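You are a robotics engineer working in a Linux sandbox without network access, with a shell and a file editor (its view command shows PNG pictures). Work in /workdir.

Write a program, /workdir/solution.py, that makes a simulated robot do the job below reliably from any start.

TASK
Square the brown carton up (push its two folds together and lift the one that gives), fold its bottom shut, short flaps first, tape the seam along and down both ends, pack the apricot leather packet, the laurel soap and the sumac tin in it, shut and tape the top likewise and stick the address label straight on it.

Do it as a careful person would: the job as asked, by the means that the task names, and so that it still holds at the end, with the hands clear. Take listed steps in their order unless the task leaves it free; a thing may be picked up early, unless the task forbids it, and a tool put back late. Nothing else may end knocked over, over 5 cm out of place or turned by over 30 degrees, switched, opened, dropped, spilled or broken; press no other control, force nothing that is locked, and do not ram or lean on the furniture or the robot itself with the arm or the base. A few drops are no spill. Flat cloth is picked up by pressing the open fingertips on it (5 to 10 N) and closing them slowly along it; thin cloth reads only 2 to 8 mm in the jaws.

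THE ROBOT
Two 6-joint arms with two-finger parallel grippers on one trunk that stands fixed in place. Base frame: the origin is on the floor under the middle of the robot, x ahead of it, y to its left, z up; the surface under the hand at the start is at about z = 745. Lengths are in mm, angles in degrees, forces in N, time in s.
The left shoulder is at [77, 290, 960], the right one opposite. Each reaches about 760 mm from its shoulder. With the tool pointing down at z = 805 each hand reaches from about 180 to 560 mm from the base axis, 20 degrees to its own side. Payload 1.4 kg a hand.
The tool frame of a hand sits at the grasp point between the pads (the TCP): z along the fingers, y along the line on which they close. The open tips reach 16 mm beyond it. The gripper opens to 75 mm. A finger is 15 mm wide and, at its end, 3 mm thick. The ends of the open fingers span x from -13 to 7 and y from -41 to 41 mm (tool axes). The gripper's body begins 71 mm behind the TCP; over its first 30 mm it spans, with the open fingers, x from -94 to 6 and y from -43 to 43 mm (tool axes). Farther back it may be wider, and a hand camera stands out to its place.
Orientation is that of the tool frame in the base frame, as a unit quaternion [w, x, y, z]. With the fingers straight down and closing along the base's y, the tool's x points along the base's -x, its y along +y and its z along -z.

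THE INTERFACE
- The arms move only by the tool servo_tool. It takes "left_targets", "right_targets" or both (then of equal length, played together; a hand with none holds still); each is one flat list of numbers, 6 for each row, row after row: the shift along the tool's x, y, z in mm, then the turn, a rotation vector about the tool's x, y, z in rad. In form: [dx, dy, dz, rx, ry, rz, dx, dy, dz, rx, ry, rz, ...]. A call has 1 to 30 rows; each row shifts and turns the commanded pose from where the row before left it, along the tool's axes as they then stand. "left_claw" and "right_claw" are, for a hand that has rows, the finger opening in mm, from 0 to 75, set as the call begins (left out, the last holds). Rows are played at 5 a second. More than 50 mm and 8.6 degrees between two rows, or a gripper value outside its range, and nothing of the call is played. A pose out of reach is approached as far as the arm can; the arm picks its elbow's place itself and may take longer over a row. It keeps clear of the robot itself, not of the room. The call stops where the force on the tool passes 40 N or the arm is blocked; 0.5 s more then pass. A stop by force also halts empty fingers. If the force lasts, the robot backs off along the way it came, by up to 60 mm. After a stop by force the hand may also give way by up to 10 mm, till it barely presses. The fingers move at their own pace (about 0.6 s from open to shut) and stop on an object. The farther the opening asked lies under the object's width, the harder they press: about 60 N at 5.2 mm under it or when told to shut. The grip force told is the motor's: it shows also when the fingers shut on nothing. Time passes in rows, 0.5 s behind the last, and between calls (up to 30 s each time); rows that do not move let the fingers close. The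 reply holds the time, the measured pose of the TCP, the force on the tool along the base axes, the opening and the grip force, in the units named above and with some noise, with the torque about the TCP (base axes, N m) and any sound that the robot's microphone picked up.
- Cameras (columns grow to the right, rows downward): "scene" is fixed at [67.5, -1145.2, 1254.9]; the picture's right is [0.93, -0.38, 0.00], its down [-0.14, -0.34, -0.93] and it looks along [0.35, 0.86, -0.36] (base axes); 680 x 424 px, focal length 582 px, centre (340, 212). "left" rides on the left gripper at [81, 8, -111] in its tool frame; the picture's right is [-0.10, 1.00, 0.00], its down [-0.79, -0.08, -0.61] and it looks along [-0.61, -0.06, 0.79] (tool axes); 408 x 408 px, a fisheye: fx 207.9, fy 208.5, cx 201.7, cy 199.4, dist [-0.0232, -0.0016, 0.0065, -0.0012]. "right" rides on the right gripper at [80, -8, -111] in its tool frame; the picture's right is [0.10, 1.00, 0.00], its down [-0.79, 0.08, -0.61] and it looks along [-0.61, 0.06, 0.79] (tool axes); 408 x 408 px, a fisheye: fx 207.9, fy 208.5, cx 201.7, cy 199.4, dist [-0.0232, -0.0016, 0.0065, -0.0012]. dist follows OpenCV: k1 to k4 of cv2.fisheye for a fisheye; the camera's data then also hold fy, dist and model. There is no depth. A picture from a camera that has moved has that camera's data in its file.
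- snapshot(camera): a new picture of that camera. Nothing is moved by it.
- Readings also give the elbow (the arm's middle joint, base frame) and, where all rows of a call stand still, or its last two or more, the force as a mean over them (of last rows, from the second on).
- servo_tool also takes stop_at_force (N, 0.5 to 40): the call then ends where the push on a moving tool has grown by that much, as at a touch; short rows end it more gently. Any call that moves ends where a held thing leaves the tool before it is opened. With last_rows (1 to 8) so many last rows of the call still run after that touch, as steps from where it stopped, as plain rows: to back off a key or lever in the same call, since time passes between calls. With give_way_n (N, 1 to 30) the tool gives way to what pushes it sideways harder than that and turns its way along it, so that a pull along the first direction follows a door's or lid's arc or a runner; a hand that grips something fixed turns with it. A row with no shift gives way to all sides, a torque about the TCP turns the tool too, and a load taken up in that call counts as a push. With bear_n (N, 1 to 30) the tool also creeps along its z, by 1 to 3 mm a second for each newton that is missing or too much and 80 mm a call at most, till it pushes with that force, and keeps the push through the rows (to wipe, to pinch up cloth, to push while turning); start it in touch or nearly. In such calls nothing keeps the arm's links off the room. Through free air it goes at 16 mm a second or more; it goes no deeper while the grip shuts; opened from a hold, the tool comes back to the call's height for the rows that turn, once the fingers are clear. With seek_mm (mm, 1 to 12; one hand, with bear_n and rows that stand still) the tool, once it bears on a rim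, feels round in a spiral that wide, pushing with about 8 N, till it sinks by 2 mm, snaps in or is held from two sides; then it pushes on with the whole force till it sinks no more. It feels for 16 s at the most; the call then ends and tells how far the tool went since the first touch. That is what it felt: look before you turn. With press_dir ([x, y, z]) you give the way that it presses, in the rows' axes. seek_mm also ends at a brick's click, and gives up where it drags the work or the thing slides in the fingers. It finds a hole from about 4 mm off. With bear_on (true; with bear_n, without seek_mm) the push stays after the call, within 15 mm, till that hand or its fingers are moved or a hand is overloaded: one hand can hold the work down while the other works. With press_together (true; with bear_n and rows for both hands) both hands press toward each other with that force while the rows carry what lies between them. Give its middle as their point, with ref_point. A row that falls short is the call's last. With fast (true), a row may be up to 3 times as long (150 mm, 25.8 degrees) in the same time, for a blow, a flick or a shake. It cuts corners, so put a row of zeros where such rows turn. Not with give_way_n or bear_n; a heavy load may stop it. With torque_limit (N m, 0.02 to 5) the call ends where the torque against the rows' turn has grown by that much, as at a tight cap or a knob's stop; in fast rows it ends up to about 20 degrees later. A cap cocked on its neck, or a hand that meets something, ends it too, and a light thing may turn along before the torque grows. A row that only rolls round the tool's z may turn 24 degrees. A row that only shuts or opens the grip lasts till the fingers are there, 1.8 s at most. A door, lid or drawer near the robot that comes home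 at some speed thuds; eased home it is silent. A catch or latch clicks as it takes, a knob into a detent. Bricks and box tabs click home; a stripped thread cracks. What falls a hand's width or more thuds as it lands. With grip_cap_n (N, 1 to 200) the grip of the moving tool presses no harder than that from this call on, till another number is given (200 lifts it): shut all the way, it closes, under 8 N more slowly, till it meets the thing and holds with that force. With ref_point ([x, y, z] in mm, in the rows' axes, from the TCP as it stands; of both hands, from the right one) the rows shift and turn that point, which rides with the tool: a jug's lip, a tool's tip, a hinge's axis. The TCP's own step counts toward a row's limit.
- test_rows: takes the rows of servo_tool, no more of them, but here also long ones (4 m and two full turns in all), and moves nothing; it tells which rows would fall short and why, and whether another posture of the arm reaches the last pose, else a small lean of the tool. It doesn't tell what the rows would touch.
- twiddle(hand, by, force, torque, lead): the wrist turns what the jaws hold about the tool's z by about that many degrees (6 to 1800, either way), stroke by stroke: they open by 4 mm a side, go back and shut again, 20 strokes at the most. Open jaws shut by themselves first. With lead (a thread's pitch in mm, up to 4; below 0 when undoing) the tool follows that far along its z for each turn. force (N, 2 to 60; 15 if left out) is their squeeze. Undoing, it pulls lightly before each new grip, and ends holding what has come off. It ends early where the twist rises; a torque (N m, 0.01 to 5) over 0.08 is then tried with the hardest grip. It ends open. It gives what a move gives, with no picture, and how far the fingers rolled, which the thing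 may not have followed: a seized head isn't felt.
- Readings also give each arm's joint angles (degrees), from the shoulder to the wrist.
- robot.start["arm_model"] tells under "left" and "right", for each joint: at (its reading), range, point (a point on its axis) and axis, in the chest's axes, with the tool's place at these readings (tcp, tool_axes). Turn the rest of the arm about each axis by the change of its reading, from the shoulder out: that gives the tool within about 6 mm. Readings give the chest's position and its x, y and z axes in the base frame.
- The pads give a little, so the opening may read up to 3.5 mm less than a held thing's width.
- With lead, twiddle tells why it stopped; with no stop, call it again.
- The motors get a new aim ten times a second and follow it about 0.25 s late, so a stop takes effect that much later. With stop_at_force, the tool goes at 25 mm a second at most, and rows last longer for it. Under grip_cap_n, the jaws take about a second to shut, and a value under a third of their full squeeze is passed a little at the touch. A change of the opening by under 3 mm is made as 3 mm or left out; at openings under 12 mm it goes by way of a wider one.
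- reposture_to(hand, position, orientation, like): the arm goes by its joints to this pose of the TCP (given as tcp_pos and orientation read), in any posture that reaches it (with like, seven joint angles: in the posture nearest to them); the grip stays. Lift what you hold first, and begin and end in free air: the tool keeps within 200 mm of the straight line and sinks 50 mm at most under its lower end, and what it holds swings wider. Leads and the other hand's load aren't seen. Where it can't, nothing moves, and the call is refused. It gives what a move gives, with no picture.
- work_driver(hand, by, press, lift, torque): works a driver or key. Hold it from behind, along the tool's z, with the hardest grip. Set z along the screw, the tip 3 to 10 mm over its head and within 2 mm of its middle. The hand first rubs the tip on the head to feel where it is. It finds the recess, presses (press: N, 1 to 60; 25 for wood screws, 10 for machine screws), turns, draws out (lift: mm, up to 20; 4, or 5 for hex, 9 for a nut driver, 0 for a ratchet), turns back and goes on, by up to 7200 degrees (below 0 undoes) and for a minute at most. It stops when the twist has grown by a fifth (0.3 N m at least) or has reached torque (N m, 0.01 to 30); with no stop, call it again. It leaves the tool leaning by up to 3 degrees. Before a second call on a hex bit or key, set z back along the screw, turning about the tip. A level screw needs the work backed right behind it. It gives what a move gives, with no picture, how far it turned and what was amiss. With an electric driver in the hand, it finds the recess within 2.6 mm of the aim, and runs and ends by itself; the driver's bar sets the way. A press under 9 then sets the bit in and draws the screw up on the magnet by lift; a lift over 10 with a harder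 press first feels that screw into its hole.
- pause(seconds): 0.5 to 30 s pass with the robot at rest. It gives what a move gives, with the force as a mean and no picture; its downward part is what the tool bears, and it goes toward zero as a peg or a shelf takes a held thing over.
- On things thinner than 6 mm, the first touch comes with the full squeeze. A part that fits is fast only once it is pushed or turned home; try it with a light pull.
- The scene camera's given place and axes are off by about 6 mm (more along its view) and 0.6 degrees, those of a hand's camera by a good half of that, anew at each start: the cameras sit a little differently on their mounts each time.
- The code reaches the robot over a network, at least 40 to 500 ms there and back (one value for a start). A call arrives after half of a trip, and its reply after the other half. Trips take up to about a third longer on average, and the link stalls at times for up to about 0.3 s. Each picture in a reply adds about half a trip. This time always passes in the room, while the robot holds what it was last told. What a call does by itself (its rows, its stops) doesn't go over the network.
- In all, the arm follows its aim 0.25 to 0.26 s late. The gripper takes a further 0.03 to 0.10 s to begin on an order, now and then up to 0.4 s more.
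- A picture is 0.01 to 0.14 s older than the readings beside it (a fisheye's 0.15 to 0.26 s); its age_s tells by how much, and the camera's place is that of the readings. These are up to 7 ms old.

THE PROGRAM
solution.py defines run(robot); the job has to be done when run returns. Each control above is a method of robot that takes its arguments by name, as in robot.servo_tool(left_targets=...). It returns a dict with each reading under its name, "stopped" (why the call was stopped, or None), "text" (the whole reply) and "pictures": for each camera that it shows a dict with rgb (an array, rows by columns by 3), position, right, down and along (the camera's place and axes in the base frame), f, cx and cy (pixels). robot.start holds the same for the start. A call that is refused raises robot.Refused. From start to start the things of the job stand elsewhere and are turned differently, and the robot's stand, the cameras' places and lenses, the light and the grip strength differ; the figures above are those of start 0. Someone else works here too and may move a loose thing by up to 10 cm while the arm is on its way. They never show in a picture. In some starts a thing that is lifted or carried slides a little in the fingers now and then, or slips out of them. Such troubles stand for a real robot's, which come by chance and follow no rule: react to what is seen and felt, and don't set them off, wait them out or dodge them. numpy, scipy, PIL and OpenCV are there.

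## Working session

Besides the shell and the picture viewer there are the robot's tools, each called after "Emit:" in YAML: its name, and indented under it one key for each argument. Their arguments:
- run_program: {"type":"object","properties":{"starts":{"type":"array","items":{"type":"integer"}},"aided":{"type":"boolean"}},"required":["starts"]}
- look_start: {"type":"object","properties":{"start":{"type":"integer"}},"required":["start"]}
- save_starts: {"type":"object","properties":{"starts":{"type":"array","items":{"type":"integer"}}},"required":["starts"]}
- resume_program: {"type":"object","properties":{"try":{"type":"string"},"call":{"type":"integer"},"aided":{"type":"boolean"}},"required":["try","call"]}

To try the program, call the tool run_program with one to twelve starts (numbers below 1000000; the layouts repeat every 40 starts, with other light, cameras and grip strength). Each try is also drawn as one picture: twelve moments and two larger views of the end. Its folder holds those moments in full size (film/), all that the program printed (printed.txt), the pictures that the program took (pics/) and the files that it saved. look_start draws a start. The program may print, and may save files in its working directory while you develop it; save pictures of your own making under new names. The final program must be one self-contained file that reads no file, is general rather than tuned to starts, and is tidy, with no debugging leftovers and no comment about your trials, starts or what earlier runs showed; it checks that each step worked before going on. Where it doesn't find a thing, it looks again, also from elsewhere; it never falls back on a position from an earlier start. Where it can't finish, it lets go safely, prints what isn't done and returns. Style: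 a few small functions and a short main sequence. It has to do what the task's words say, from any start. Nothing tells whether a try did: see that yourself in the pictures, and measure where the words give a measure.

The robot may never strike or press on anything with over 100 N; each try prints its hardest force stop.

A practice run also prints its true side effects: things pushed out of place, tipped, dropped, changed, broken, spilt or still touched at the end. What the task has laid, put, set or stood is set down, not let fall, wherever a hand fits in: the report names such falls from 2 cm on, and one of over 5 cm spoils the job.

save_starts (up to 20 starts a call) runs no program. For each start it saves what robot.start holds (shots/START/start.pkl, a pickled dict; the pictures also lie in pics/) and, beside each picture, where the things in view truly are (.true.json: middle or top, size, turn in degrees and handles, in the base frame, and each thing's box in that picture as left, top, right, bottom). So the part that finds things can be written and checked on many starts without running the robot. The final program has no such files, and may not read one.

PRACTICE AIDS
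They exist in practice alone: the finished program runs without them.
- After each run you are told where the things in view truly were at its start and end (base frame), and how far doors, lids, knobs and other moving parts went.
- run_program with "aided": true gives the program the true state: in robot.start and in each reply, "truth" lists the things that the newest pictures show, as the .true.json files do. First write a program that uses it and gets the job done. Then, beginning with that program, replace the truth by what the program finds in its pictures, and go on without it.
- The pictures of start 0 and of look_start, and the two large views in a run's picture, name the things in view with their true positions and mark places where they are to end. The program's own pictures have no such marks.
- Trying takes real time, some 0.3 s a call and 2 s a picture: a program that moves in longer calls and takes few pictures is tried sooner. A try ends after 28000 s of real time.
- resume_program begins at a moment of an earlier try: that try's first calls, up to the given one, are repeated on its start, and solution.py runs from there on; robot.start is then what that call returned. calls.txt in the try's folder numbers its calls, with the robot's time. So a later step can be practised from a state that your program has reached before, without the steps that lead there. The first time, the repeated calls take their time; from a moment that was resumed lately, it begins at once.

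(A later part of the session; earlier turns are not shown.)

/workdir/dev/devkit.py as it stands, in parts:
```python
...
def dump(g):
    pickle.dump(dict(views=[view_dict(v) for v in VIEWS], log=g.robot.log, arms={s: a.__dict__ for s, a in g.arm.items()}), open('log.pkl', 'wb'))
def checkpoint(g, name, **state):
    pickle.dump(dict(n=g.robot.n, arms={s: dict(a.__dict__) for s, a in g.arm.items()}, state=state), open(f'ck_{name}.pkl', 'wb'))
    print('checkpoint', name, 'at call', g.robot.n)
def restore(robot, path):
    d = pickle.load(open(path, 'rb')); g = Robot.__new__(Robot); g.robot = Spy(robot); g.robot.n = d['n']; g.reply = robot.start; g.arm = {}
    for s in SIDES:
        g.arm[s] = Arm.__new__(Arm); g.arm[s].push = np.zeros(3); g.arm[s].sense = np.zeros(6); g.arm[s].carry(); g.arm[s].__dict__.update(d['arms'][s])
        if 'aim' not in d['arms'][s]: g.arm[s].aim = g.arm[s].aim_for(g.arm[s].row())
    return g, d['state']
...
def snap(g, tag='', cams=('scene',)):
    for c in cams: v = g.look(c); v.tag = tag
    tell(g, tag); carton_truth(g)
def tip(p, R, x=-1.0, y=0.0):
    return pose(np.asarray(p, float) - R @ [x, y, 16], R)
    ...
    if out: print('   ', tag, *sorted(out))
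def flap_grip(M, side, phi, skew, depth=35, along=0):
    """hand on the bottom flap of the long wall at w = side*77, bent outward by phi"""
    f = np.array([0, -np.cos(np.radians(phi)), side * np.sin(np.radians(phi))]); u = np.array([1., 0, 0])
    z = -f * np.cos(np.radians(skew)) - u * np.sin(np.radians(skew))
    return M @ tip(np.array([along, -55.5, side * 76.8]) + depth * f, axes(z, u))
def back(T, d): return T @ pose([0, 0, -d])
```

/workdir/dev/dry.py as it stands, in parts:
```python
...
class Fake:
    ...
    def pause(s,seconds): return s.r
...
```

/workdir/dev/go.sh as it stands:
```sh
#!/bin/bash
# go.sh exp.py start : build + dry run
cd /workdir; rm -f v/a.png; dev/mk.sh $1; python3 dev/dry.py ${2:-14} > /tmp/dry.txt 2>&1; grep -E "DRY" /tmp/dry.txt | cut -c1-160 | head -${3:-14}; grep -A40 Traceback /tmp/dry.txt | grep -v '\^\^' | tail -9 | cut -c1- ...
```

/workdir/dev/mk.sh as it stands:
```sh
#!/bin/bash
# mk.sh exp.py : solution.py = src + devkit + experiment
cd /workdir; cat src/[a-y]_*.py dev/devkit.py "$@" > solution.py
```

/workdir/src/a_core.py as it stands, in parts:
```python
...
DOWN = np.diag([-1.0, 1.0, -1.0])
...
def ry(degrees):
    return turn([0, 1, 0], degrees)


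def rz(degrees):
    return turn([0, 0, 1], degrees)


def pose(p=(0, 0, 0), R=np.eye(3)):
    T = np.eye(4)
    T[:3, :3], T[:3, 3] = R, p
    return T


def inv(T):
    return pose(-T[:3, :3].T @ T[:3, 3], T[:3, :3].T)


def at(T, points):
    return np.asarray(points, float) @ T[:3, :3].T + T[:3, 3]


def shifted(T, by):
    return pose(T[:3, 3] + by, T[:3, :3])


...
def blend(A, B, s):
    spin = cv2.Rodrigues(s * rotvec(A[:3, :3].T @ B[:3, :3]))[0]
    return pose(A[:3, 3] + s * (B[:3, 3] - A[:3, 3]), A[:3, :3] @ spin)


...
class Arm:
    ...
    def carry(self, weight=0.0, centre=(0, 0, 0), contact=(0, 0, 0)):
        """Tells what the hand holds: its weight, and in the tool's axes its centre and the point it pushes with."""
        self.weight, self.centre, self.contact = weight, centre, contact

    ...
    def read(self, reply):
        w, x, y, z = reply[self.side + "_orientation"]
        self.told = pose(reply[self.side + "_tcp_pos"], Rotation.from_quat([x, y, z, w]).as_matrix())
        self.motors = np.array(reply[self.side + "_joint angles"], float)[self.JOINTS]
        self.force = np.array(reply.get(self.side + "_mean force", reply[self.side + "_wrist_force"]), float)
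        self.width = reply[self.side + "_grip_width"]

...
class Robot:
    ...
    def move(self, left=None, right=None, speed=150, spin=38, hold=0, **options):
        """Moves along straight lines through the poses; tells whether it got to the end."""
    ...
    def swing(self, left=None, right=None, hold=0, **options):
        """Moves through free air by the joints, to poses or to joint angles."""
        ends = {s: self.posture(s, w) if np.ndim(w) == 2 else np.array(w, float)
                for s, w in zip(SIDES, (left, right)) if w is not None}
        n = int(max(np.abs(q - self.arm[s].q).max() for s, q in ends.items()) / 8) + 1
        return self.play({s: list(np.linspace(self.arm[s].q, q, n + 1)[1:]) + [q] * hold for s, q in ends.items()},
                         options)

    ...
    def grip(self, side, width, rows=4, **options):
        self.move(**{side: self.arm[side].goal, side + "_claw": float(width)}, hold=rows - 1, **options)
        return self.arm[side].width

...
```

View /workdir/v/a.png

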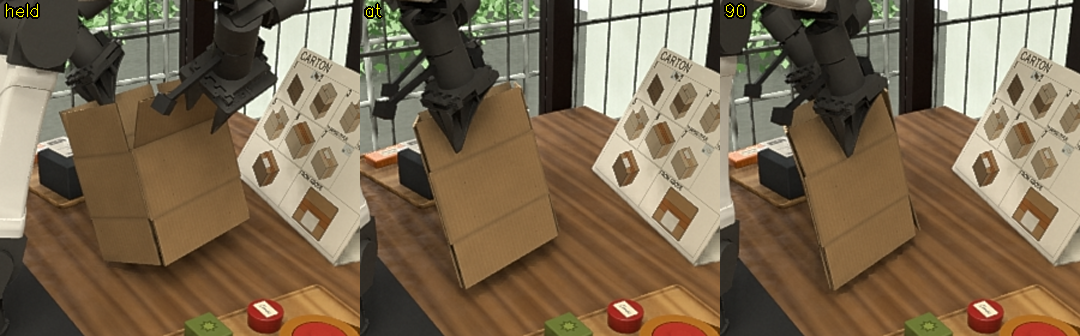

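```bash
cd /workdir
python3 - <<'E'
s=open('/workdir/dev/devkit.py').read()
s=s.replace("def flap_grip(M, side, phi, skew, depth=35, along=0):","def flap_grip(M, side, phi, skew, depth=35, along=0, sx=1):").replace("u = np.array([1., 0, 0])","u = np.array([sx, 0., 0])")
open('/workdir/dev/devkit.py','w').write(s)
E
cat > dev/e25.py <<'E'
def run(robot):
    g, st = restore(robot, '/workdir/runs/035_start14/ck_free.pkl'); r, l = g.arm['right'], g.arm['left']
    try:
        M0 = pose([490, -145, 744 + 78.6], rz(-87.3))
        K = pose([440, -90, 744], rz(14))
        M1 = K @ pose([0, 0, 131], np.array([[1., 0, 0], [0, 0, 1], [0, -1, 0]]))
        FG = lambda M, phi: flap_grip(M, 1, phi, 25, 38, 0, -1)
        G = FG(M0, 29)
        g.move(right=shifted(r.goal, [-30, -50, 30])); g.swing(left=back(G, 70), right=pose([300, -380, 960], DOWN), left_claw=50)
        g.move(left=G, speed=60); g.grip('left', 0, 6, grip_cap_n=30); snap(g, 'grip')
        l.carry(0.8, at(inv(G), M0[:3, 3]))
        way = []
        for s in np.linspace(0, 1, 9):
            M = blend(M0, M1, s); low = np.abs(M[2, :3]) @ [114, 131, 79]
            M[2, 3] = 744 + low + 30
            way.append(FG(M, 29 + 4 * s))
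        g.move(left=way, speed=100, spin=25, hold=3); snap(g, 'over')
        g.move(left=FG(M1, 31), speed=30); l.carry(); g.move(left=FG(M1, 29), left_push=[0, 0, -1], hold=2); snap(g, 'down')
        checkpoint(g, 'stood', K=K, M=M1)
        H = K @ pose([0, -10, 131 + 52])
        def F(s, a, t, rad=52, off=7.6):
            a = np.radians(a); d = np.array([np.sin(a) * s, 0, np.cos(a)]); n = np.array([-np.cos(a) * s, 0, np.sin(a)])
            return H @ tip(np.array([-110 * s, 0, 0]) + rad * d + off * n, ry(-t) @ DOWN), -H[:3, :3] @ n
        def P(s, a, f): p = f * F(s, a, 0)[1]; return dict(right_push=p, left_push=[-p[0], -p[1], -1])
        for s, t0, t1 in ((1, 20, 25), (-1, 42, 20)):
            A = F(s, -22, t0)[0]
            if s > 0: g.swing(right=shifted(A, [0, 0, 50]), right_claw=0); g.move(right=A)
            else: g.move(right=[F(1, 60, 25, 48, 70)[0], shifted(F(s, 40, t0)[0], [0, 0, 60]), shifted(A, [0, 0, 45]), A])
            snap(g, 'at')
            for angles, f in (((0, 15, 30), 2), ((45, 60, 75, 90), 3.5), ((105, 120, 135, 140), 5)):
                g.move(left=l.goal, right=[F(s, a, t0 + (t1 - t0) * a / 135)[0] for a in angles], speed=70, **P(s, min(angles[-1], 135), f)); snap(g, angles[-1])
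            g.robot.pause(seconds=3)
            g.move(left=l.goal, right=[F(s, a, t1)[0] for a in (110, 80, 60)], speed=70, **P(s, 0, 0)); snap(g, 'free')
        checkpoint(g, 'short', K=K, M=M1)
    finally: dump(g)
E
dev/go.sh dev/e25.py 14
```

```text
built
```

Emit:
resume_program:
  try: "035_start14"
  call: 96
  aided: true

```text
start 14: the program ran to its end; ended at 232 s after 34 calls; force stops 0; side effects: none; picture: runs/041_start14/film.png
truly, at the start (base frame, mm): apricot leather packet middle [402.0, 390.0, 760.0], turned -170.0 degrees; brown carton inside top [446.0, -24.0, 823.0], turned -90.0 degrees; laurel soap middle [360.0, -362.0, 766.0], turned -90.0 degrees; sumac tin middle [460.0, -366.0, 763.0], turned -94.0 degrees; address label middle [427.0, 255.0, 825.0], turned -170.0 degrees; brown carton back bottom flap middle [402.0, -174.0, 756.0], turned to 0.0 degrees (shut 90.0, open 0.0); brown carton right bottom flap middle [406.0, -209.0, 749.0], turned to -0.0 degrees (shut 90.0, open 0.0); brown carton left bottom flap middle [406.0, 11.0, 753.0], turned to 0.0 degrees (shut 90.0, open 0.0); label feeder middle [433.0, 222.0, 787.0], turned -170.0 degrees; brown carton front bottom flap middle [402.0, -24.0, 747.0], turned to 0.0 degrees (shut 90.0, open 0.0); brown carton back wall middle [496.0, -173.0, 756.0], turned to 178.0 degrees (shut 90.0, open 0.0); brown carton right wall middle [496.0, -209.0, 749.0], turned to 2.0 degrees (shut 90.0, open 0.0); brown carton left wall middle [495.0, 12.0, 753.0], turned to 2.0 degrees (shut 90.0, open 0.0); label tray middle [420.0, 297.0, 751.0], turned -170.0 degrees; brown carton back top flap middle [590.0, -173.0, 756.0], turned to 0.0 degrees (shut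 90.0, open 0.0); brown carton right top flap middle [586.0, -208.0, 749.0], turned to -0.0 degrees (shut 90.0, open 0.0)
truly, at the end (base frame, mm): brown carton middle [470.0, -130.0, 747.0], turned -67.0 degrees; apricot leather packet middle [402.0, 390.0, 760.0], turned -170.0 degrees; brown carton inside top [425.0, -149.0, 823.0], turned -67.0 degrees; laurel soap middle [360.0, -362.0, 766.0], turned -90.0 degrees; sumac tin middle [460.0, -366.0, 763.0], turned -94.0 degrees; address label middle [427.0, 255.0, 825.0], turned -170.0 degrees; brown carton back top flap middle [583.0, -156.0, 884.0], turned to 0.0 degrees (shut 90.0, open 0.0); brown carton back wall middle [497.0, -192.0, 884.0], turned to 117.1 degrees (shut 90.0, open 0.0); brown carton left top flap middle [523.0, -23.0, 816.0], turned to 0.0 degrees (shut 90.0, open 0.0); brown carton left wall middle [440.0, -58.0, 816.0], turned to 62.9 degrees (shut 90.0, open 0.0); brown carton left bottom flap middle [357.0, -94.0, 816.0], turned to 0.5 degrees (shut 90.0, open 0.0); brown carton back bottom flap middle [413.0, -228.0, 899.0], turned to -23.0 degrees (shut 90.0, open 0.0); brown carton front top flap middle [557.0, -93.0, 747.0], turned to 0.0 degrees (shut 90.0, open 0.0); brown carton right top flap middle [610.0, -229.0, 814.0], turned to -0.0 degrees (shut 90.0, open 0.0); brown carton right wall middle [527.0, -264.0, 815.0], turned to 62.9 degrees (shut 90.0, open 0.0); label feeder middle [433.0, 222.0, 787.0], turned -170.0 degrees
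truly, parts that move: brown carton back bottom flap turns from 90 (shut) to 0 (open) degrees: 0 at the start, -29.3 to 0 on the way, -23 at the end; brown carton right bottom flap turns from 90 (shut) to 0 (open) degrees: -0 at the start, -0 to -0 on the way, -0 at the end; brown carton left bottom flap turns from 90 (shut) to 0 (open) degrees: 0 at the start, 0 to 0.5 on the way, 0.5 at the end; brown carton front bottom flap turns from 90 (shut) to 0 (open) degrees: 0 at the start, 0 to 0.1 on the way, 0.1 at the end; brown carton back wall turns from 90 (shut) to 0 (open) degrees: 178 at the start, 91 to 178 on the way, 117.1 at the end; brown carton right wall turns from 90 (shut) to 0 (open) degrees: 2 at the start, 2 to 89 on the way, 62.9 at the end; brown carton left wall turns from 90 (shut) to 0 (open) degrees: 2 at the start, 2 to 77.2 on the way, 62.9 at the end; brown carton back top flap turns from 90 (shut) to 0 (open) degrees: 0 at the start, 0 to 0 on the way, 0 at the end
101 grip l [ 388. -143.  926.] e[-0. -1.  1.] a0 P[-0.2  0.4 -0.3] w0 r [ 299. -380.  960.] e[-1.  0.  0.] a0 P[ 0.1  0.1 -0.1] w0
      soap[ 360 -362  766]y-90t0 B117 Bb-23 Bt0 C[ 470 -130  747]y-67t0 Fb0 Ft0 L63 Lb0 Lt0 R63 Rb-0 acket[402 390 760]y-170t0 c tin[ 460 -366  763]y-94t0 label[427 255 825]y-170t0
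104 over l [ 409.    8. 1012.] e[ 1. -2.  8.] a2 P[-0.5  0.6 -0.6] w0 r [ 299. -380.  960.] e[-1.  0.  0.] a0 P[ 0.1  0.  -0.3] w0
     e gun[ 416 -493  779]y-4t0
107 down l [405.  11. 971.] e[-2.  3. -5.] a1 P[-0.2  0.1 -0. ] w0 r [ 299. -380.  960.] e[-1.  0.  0.] a0 P[ 0.1  0.  -0.3] w0
     eeder[433 222 787]y-170t0
checkpoint stood at call 107
110 at l [405.  11. 971.] e[-3.  3. -5.] a1 P[-0.2  0.1 -0. ] w0 r [ 301. -133.  988.] e[-2.  2.  1.] a0 P[ 0.2 -0.5  0.3] w0
112 30 l [398.   9. 968.] e[-10.   2.  -8.] a3 P[-0.6 -0.1  0.3] w0 r [ 356. -120.  990.] e[8. 4. 0.] a2 P[-0.  -0.2  0.5] w0
114 90 l [402.  11. 969.] e[-6.  4. -7.] a2 P[ 0.8 -0.6 -0.4] w0 r [ 369. -119.  937.] e[-10.  -4. -12.] a3 P[ 0.1 -0.1  0.5] w0
116 140 l [422.  17. 975.] e[14. 10. -1.] a4 P[ 0.3 -0.   0.5] w0 r [ 334. -133.  888.] e[-32. -14. -18.] a9 P[ 0.   0.1 -0.6] w0
119 free l [406.  12. 969.] e[-2.  5. -7.] a2 P[-0.5 -0.   0.6] w0 r [ 367. -117.  974.] e[-1.  1.  1.] a0 P[ 0.6  0.  -1. ] w0
121 at l [406.  12. 969.] e[-2.  4. -7.] a2 P[-0.6 -0.   0.6] w0 r [562. -68. 980.] e[-2.  1. -4.] a1 P[ 0.4  0.  -0.1] w0
     Rt-0
123 30 l [413.  14. 971.] e[ 5.  7. -6.] a2 P[ 0.5 -0.5 -0.4] w0 r [507. -83. 976.] e[-13.  -3. -12.] a4 P[ 0.4  0.  -0.6] w0
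125 90 l [407.  12. 969.] e[-1.  5. -7.] a2 P[-0.2 -0.4  0. ] w0 r [481. -90. 931.] e[-10.  -3. -17.] a4 P[ 0.6  0.1 -0.9] w0
127 140 l [387.   6. 963.] e[-21.  -1. -13.] a5 P[-0.4 -0.1 -0. ] w0 r [522. -80. 898.] e[17.  4. -8.] a3 P[ 0.2 -0.  -0.3] w0
130 free l [402.  12. 966.] e[ -6.   4. -10.] a3 P[ 0.4 -0.2  0.3] w0 r [503. -86. 969.] e[ 0. -1. -5.] a1 P[-0.6  0.1  1.8] w0
checkpoint short at call 130
```

```bash
cd /workdir; ls; ls dev src runs | head -150
```

```text
dev
pics
runs
shots
solution.py
src
start0
v
dev:
ba0.py
ba1.py
ba2.py
ba3.py
ba4.py
base.py
cam.py
devkit.py
dry.py
e1.py
e10.py
e11.py
e12.py
e13.py
e14.py
e15.py
e16.py
e17.py
e18.py
e19.py
e2.py
e20.py
e21.py
e22.py
e23.py
e24.py
e25.py
e3.py
e4.py
e5.py
e6.py
e7.py
e8.py
e9.py
fit0.py
fit1.py
fit2.py
fr.py
gen1.py
go.sh
k.py
k1.py
kin.py
kp.py
ly.py
mk.sh
ov.py
ov2.py
rig0.py
s1.py
s2.py
t1.py
t2.py
tri.py
tri2.py
util.py

runs:
002_start1
004_start0
005_start0
005_start6
006_start0
007_start18
008_start18
009_start18
010_start18
011_start18
012_start18
013_start18
014_start18
015_start18
016_start18
017_start18
018_start18
019_start18
020_start18
021_start18
022_start18
023_start14
024_start14
025_start14
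026_start14
027_start14
028_start14
029_start14
030_start14
031_start14
032_start14
033_start14
034_start14
035_start14
036_start14
037_start14
038_start14
039_start14
040_start14
041_start14

src:
a_core.py
b_survey.py
```

```bash
cd /workdir; cat src/a_core.py
```

```text
"""Erects a flat carton, tapes its bottom, packs it, tapes its top and labels it."""
import re

import cv2
import numpy as np
from scipy.optimize import least_squares
from scipy.spatial.transform import Rotation

SIDES = ("left", "right")
TABLE = 745.0
UP = np.array([0.0, 0.0, 1.0])
DOWN = np.diag([-1.0, 1.0, -1.0])


class Trouble(Exception):
    """A step did not work and could not be put right."""


# ---------------------------------------------------------------- geometry

def unit(v):
    v = np.asarray(v, float)
    return v / np.linalg.norm(v)


def turn(axis, degrees):
    return cv2.Rodrigues(unit(axis) * np.radians(degrees))[0]


def rx(degrees):
    return turn([1, 0, 0], degrees)


def ry(degrees):
    return turn([0, 1, 0], degrees)


def rz(degrees):
    return turn([0, 0, 1], degrees)


def pose(p=(0, 0, 0), R=np.eye(3)):
    T = np.eye(4)
    T[:3, :3], T[:3, 3] = R, p
    return T


def inv(T):
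    return pose(-T[:3, :3].T @ T[:3, 3], T[:3, :3].T)


def at(T, points):
    return np.asarray(points, float) @ T[:3, :3].T + T[:3, 3]


def shifted(T, by):
    return pose(T[:3, 3] + by, T[:3, :3])


def rotvec(R):
    return Rotation.from_matrix(R).as_rotvec()


def nudged(T, x):
    """T turned by x[:3] (degrees) and shifted by x[3:], both in its own axes."""
    return T @ pose(x[3:6], cv2.Rodrigues(np.radians(x[:3]))[0])


def blend(A, B, s):
    spin = cv2.Rodrigues(s * rotvec(A[:3, :3].T @ B[:3, :3]))[0]
    return pose(A[:3, 3] + s * (B[:3, 3] - A[:3, 3]), A[:3, :3] @ spin)


def gap(A, B):
    """Distance (mm) and angle (degrees) between two poses."""
    return np.linalg.norm(A[:3, 3] - B[:3, 3]), np.degrees(np.linalg.norm(rotvec(A[:3, :3].T @ B[:3, :3])))


def axes(z, x):
    """The rotation with this z axis, and its x axis as near to x as can be."""
    z = unit(z)
    x = unit(np.asarray(x, float) - z * np.dot(z, x))
    return np.column_stack([x, np.cross(z, x), z])


def heading(v):
    return np.degrees(np.arctan2(v[1], v[0]))


def wrap(degrees, period=360):
    return (degrees + period / 2) % period - period / 2


# ---------------------------------------------------------------- arms

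class Arm:
    """Kinematics of one arm, with the difference between its motors and its links."""

    JOINTS = [0, 1, 3, 4, 5, 6]
    FLEX = np.array([0, 0.058, 0.06, 0.37, 0.66, 0])  # degrees per N m
    PLAY = np.array([0, 0, 0, 0.09, 0.08, 0])
    GIVE = np.degrees(1 / np.array([80, 80, 80, 10, 10, 10]))  # of the motors, in degrees per N m
    DRAG = np.array([0.12, 0.4, 0.25, 0.25, 0.25, 0.18])  # by how many degrees friction holds each joint back

    def __init__(self, start, side):
        model = start["arm_model"][side]
        self.side = side
        self.zero, self.range, self.point, self.axis = (
            np.array(model[key], float)[self.JOINTS] for key in ("at", "range", "point", "axis"))
        self.axis /= np.linalg.norm(self.axis, axis=1, keepdims=True)
        self.tool = pose(model["tcp"], axes(model["tool_axes"][2], model["tool_axes"][0]))
        self.chest = pose(start["chest position"], axes(start["chest axes"][2], start["chest axes"][0]))
        self.offset = np.zeros(6)
        self.mount = np.zeros(6)
        self.carry()
        self.reread(start)

    def carry(self, weight=0.0, centre=(0, 0, 0), contact=(0, 0, 0)):
        """Tells what the hand holds: its weight, and in the tool's axes its centre and the point it pushes with."""
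        self.weight, self.centre, self.contact = weight, centre, contact

    def chain(self, q):
        """The tool's pose, and a point and the direction of every joint's axis."""
        T, points, dirs = self.chest, np.empty((6, 3)), np.empty((6, 3))
        for i, angle in enumerate(np.radians(q - self.zero)):
            points[i], dirs[i] = T[:3, :3] @ self.point[i] + T[:3, 3], T[:3, :3] @ self.axis[i]
            R = cv2.Rodrigues(self.axis[i] * angle)[0]
            T = T @ pose(self.point[i] - R @ self.point[i], R)
        return T @ self.tool, points, dirs

    def fk(self, q):
        return self.chain(q)[0]

    def ik(self, T, q):
        """Joint angles for the pose, starting from q, and by how much they miss it."""
        low, high = (self.range + self.offset[:, None] + [2.5, -2.5]).T
        for _ in range(40):
            F, points, dirs = self.chain(q)
            miss = np.r_[T[:3, 3] - F[:3, 3], 200 * cv2.Rodrigues(T[:3, :3] @ F[:3, :3].T)[0].ravel()]
            if np.linalg.norm(miss) < 0.1:
                break
            J = np.vstack([np.cross(dirs, F[:3, 3] - points).T, 200 * dirs.T])
            step = np.degrees(np.linalg.solve(J.T @ J + 20 * np.eye(6), J.T @ miss))
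            q, before = np.clip(q + step * min(1, 25 / np.abs(step).max()), low, high), q
            if np.abs(q - before).max() < 0.003:
                break
        return q, np.linalg.norm(miss)

    def sag(self, q):
        """How far the links bend under their own weight, in degrees at each joint."""
        F, p, dirs = self.chain(q)
        centres = np.array([(p[1] + p[2]) / 2, (p[2] + p[3]) / 2, p[4], p[5], at(F, [-44, 0, -100])])
        weights = np.outer([1.5, 1.0, 0.45, 0.4, 0.6], -9.81e-3 * UP)
        torque = np.array([np.cross(centres[max(j - 1, 0):] - p[j], weights[max(j - 1, 0):]).sum(0) @ dirs[j]
                           for j in range(6)])
        return self.FLEX * torque + self.PLAY * np.tanh(torque / 0.08)

    def read(self, reply):
        w, x, y, z = reply[self.side + "_orientation"]
        self.told = pose(reply[self.side + "_tcp_pos"], Rotation.from_quat([x, y, z, w]).as_matrix())
        self.motors = np.array(reply[self.side + "_joint angles"], float)[self.JOINTS]
        self.force = np.array(reply.get(self.side + "_mean force", reply[self.side + "_wrist_force"]), float)
        self.width = reply[self.side + "_grip_width"]

    def reread(self, reply):
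        """Takes the measured pose as the commanded one, as the robot does after a stop."""
        self.read(reply)
        self.sent, self.aim, self.push, self.sense = self.told, self.motors, np.zeros(3), np.zeros(6)
        self.rebase()

    def rebase(self):
        self.q = self.links() + self.offset
        self.goal = self.true()

    def strain(self):
        """The torque that each motor gives beyond the arm's own weight and friction."""
        return (self.aim - self.motors - self.sense * self.DRAG) / self.GIVE

    def links(self):
        return self.motors + self.sag(self.motors) - self.FLEX * self.strain()

    def true(self):
        """Where the tool really is."""
        return self.fk(self.links() + self.offset) @ inv(self.fk(self.motors)) @ self.told

    def aim_for(self, row):
        """The motors' aim for a row: the links' angles, the tool's push and the way each joint is turning."""
        q, push, sense = np.split(row, [6, 9])
        F, points, dirs = self.chain(q)
        torque = sum(np.cross(dirs, at(F, point) - points) @ force / 1000
                     for point, force in ((self.contact, push), (self.centre, self.weight * UP)))
        return q - self.offset - self.sag(q) + torque * (self.GIVE + self.FLEX) + sense * self.DRAG

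    def order(self, row):
        return self.fk(self.aim_for(row))

    def row(self):
        return np.r_[self.q, self.push, self.sense]


class Robot:
    """Moves the hands through true poses."""

    def __init__(self, robot):
        self.robot = robot
        self.arm = {side: Arm(robot.start, side) for side in SIDES}
        self.reply = robot.start

    def move(self, left=None, right=None, speed=150, spin=38, hold=0, **options):
        """Moves along straight lines through the poses; tells whether it got to the end."""
        ways = {s: w if isinstance(w, list) else [w] for s, w in zip(SIDES, (left, right)) if w is not None}
        now = {s: self.arm[s].goal for s in ways}
        rows = {s: [] for s in ways}
        for i in range(max(map(len, ways.values()))):
            to = {s: w[min(i, len(w) - 1)] for s, w in ways.items()}
            n = int(np.ceil(max(5 * max(np.divide(gap(now[s], to[s]), (speed, spin))) for s in ways) - 0.01)) or 1
            for s in ways:
                rows[s] += [blend(now[s], to[s], (k + 1) / n) for k in range(n)]
            now = to
        return self.play({s: self.solve(s, r + r[-1:] * hold) for s, r in rows.items()}, options)

    def solve(self, side, poses):
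        arm, rows = self.arm[side], []
        q = arm.q
        for T in poses:
            q, miss = arm.ik(T, q)
            if miss > 12:
                raise Trouble(f"the {side} hand cannot reach {T[:3, 3].round()}")
            rows.append(q)
        return rows

    def swing(self, left=None, right=None, hold=0, **options):
        """Moves through free air by the joints, to poses or to joint angles."""
        ends = {s: self.posture(s, w) if np.ndim(w) == 2 else np.array(w, float)
                for s, w in zip(SIDES, (left, right)) if w is not None}
        n = int(max(np.abs(q - self.arm[s].q).max() for s, q in ends.items()) / 8) + 1
        return self.play({s: list(np.linspace(self.arm[s].q, q, n + 1)[1:]) + [q] * hold for s, q in ends.items()},
                         options)

    def posture(self, side, T):
        arm = self.arm[side]
        for seed in (arm.q, *([20, 10, 90, 50, 90, roll] for roll in (0.0, 90.0, -90.0))):
            q, miss = arm.ik(T, np.array(seed))
            if miss < 3:
                return q
        raise Trouble(f"the {side} hand cannot reach {T[:3, 3].round()}")

    def play(self, rows, options):
        """Sends rows of joint angles, split into steps and calls that the servo accepts."""
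        steps = {s: [] for s in rows}
        last = {s: (self.arm[s].row(), self.arm[s].sent) for s in rows}
        for s, angles in rows.items():
            arm = self.arm[s]
            pushes = np.linspace(arm.push, options.pop(s + "_push", arm.push), len(angles) + 1)
            senses = [arm.sense]
            for step in np.diff([arm.q, *angles], axis=0):
                senses.append(np.clip(senses[-1] + step / 0.12, -1, 1))
            rows[s] = np.hstack([angles, pushes[1:], senses[1:]])
        for row in zip(*rows.values()):
            ends = {s: (r, self.arm[s].order(r)) for s, r in zip(rows, row)}
            n = int(max(max(np.divide(gap(last[s][1], ends[s][1]), (46, 8))) for s in rows)) + 1
            for s in rows:
                between = np.linspace(last[s][0], ends[s][0], n + 1)[1:-1]
                steps[s] += [(r, self.arm[s].order(r)) for r in between] + [ends[s]]
            last = ends
        count = len(next(iter(steps.values())))
        return all(self.send({s: steps[s][first:first + 30] for s in rows}, options) for first in range(0, count, 30))

    def send(self, steps, options):
        call = dict(options)
        for side, part in steps.items():
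            poses = [self.arm[side].sent] + [T for _, T in part]
            call[side + "_targets"] = [float(v) for A, B in zip(poses, poses[1:]) for D in [inv(A) @ B]
                                       for v in (*D[:3, 3], *rotvec(D[:3, :3]))]
        self.reply = reply = self.robot.servo_tool(**call)
        short = re.findall(r"(\w+) hand out of reach[^\n]*?\(row (\d+):[^\n]*?short by ([\d.]+) mm", reply["text"])
        for side, arm in self.arm.items():
            arm.read(reply)
            if reply["stopped"]:
                arm.reread(reply)
            elif side in steps:
                k = int(short[0][1]) - 1 if short else len(steps[side]) - 1
                before = steps[side][k - 1] if k else (arm.row(), arm.sent)
                row, T = steps[side][k]
                lost = sum(float(mm) for hand, _, mm in short if hand == side) / (gap(before[1], T)[0] + 1e-6)
                row, arm.sent = row + min(lost, 1) * (before[0] - row), blend(T, before[1], min(lost, 1))
                arm.q, arm.push, arm.sense = np.split(row, [6, 9])
                arm.goal, arm.aim = arm.fk(arm.q), arm.aim_for(row)
        return not (reply["stopped"] or short)

    def grip(self, side, width, rows=4, **options):
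        self.move(**{side: self.arm[side].goal, side + "_claw": float(width)}, hold=rows - 1, **options)
        return self.arm[side].width

    def settle(self, side, T, within=1.5):
        """Moves to the pose in free air and makes up for the joints' friction."""
        arm = self.arm[side]
        self.move(**{side: T})
        for _ in range(2):
            off, tilt = gap(arm.true(), T)
            if off > within or tilt > 1:
                self.move(**{side: arm.goal @ inv(arm.true()) @ T})

    def look(self, name):
        picture = self.robot.snapshot(camera=name)["pictures"][name]
        return View(picture, self.arm.get(name))


# ---------------------------------------------------------------- cameras

class View:
    """A picture with its camera; a hand's camera follows the arm's calibration."""

    def __init__(self, picture, arm=None):
        self.rgb = np.ascontiguousarray(picture["rgb"])
        self.f = np.array([picture["f"], picture.get("fy", picture["f"])])
        self.c = np.array([picture["cx"], picture["cy"]])
        self.k = np.r_[picture["dist"][::-1], 1] if picture.get("model") == "fisheye" else None
        self.T = pose(picture["position"], axes(picture["along"], picture["right"]))
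        self.arm = arm
        if arm:
            self.q, self.opening = arm.links(), arm.width
            self.on_tool = inv(arm.fk(arm.motors)) @ self.T
            self.place()

    def place(self):
        self.hand = self.arm.fk(self.q + self.arm.offset)
        self.T = nudged(self.hand @ self.on_tool, self.arm.mount)

    def pixels(self, points):
        X = (np.asarray(points, float) - self.T[:3, 3]) @ self.T[:3, :3]
        if self.k is None:
            return X[..., :2] / np.maximum(X[..., 2:], 1e-3) * self.f + self.c
        r = np.linalg.norm(X[..., :2], axis=-1, keepdims=True) + 1e-9
        angle = np.minimum(np.arctan2(r, X[..., 2:]), 1.5)
        return X[..., :2] / r * angle * np.polyval(self.k, angle ** 2) * self.f + self.c

    def bearings(self, uv):
        """Unit rays in the camera's own axes."""
        m = (np.asarray(uv, float) - self.c) / self.f
        r = np.linalg.norm(m, axis=-1, keepdims=True) + 1e-9
        angle = np.arctan(r) if self.k is None else r
        for _ in range(0 if self.k is None else 5):
            angle = r / np.polyval(self.k, angle ** 2)
        return np.concatenate([m / r * np.sin(angle), np.cos(angle)], -1)

    def on_level(self, uv, z):
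        ray = self.bearings(uv) @ self.T[:3, :3].T
        return self.T[:3, 3] + ray * (z - self.T[2, 3]) / np.minimum(ray[..., 2:], -1e-3)

    def clear(self):
        """1 where the picture shows the room rather than the hand or the lens's rim."""
        mask = np.ones(self.rgb.shape[:2], np.uint8)
        if self.arm:
            rows, cols = np.indices(mask.shape)
            mask[np.hypot(cols - self.c[0], rows - self.c[1]) > 212] = 0
            y = self.opening / 2
            parts = [[(x, s * w, z) for x, z, thick in ((9, 18, 6), (-15, 18, 6), (10, -66, 34), (-96, -66, 30))
                      for w in (y - 3, y + thick)] for s in (-1, 1)]
            parts.append([(x, w, z) for x in (12, -96) for w in (-48, 48) for z in (-60, -100)])
            parts.append([(x, w, z) for x in (-6, -80) for w in (-34, 34) for z in (-90, -200)])
            for corners in map(np.array, parts):
                cloud = np.linspace(corners[:, None], corners[None], 5).reshape(-1, 3)
                cv2.fillConvexPoly(mask, cv2.convexHull(self.pixels(at(self.hand, cloud)).astype(np.int32)), 0)
        return mask


# ---------------------------------------------------------------- calibration

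def matched_rays(views):
    """Features seen in two views: the views' indices and the ray in each."""
    sift, found = cv2.SIFT_create(contrastThreshold=0.012, enable_precise_upscale=True), []
    for view in views:
        mask = cv2.erode(view.clear(), np.ones((9, 9), np.uint8))
        keys, d = sift.detectAndCompute(cv2.cvtColor(view.rgb, cv2.COLOR_RGB2GRAY), mask)
        small = np.array([key.size < 9 for key in keys])
        found.append((view.bearings([key.pt for key in keys])[small], np.sqrt(d / d.sum(1, keepdims=True))[small]))
    out = []
    for i, (a, da) in enumerate(found):
        for j, (b, db) in enumerate(found[:i]):
            dist = np.sqrt(np.maximum(2 - 2 * da @ db.T, 0))
            k, two = dist.argmin(1), np.partition(dist, 1, axis=1)[:, :2]
            normal = np.cross(unit(views[j].T[:3, 3] - views[i].T[:3, 3]), a @ views[i].T[:3, :3].T)
            good = (two[:, 0] < 0.75 * two[:, 1]) & (dist.argmin(0)[k] == np.arange(len(k)))
            good &= np.abs((normal * (b[k] @ views[j].T[:3, :3].T)).sum(1)) < 0.25
            out += [(i, j, a[m], b[k[m]]) for m in np.flatnonzero(good)]
    return [np.array(column) for column in zip(*out)]


def calibrate(arms, views):
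    """Fits the joints' offsets and the cameras' mounts so that the views agree with each other."""
    i, j, a, b = matched_rays(views)
    spread = np.tile([0.6, 0.3, 0.4, 1.5, 1.5, 4, 0.3, 0.3, 0.3, 3, 3, 6], 2)

    def misfit(x):
        for arm, values in zip(arms, (x * spread).reshape(2, 2, 6)):
            arm.offset, arm.mount = values
        for view in views:
            view.place()
        T = np.array([view.T for view in views])
        ra, rb = np.einsum("nij,nj->ni", T[i, :3, :3], a), np.einsum("nij,nj->ni", T[j, :3, :3], b)
        na, nb = (np.cross(T[j, :3, 3] - T[i, :3, 3], r) for r in (ra, rb))
        return 208 * (na * rb).sum(1) / np.sqrt((na ** 2).sum(1) + (nb ** 2).sum(1))

    x = np.zeros(24)
    for scale in (12, 6, 3, 2, 1, 1, 0.6, 0.6, 0.6):
        r = misfit(x)
        J = np.column_stack([(misfit(x + 1e-3 * e) - r) / 1e-3 for e in np.eye(24)])
        step = np.zeros(24)
        for _ in range(6):
            w = 1 / (1 + ((r + J @ step) / scale) ** 2) / (3 * scale) ** 2
            step = -np.linalg.solve(J.T * w @ J + np.eye(24), J.T * w @ r + x)
        x += step
    agreeing = np.count_nonzero(np.abs(misfit(x)) < 1)
    for arm in arms:
        arm.rebase()
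    return agreeing
```

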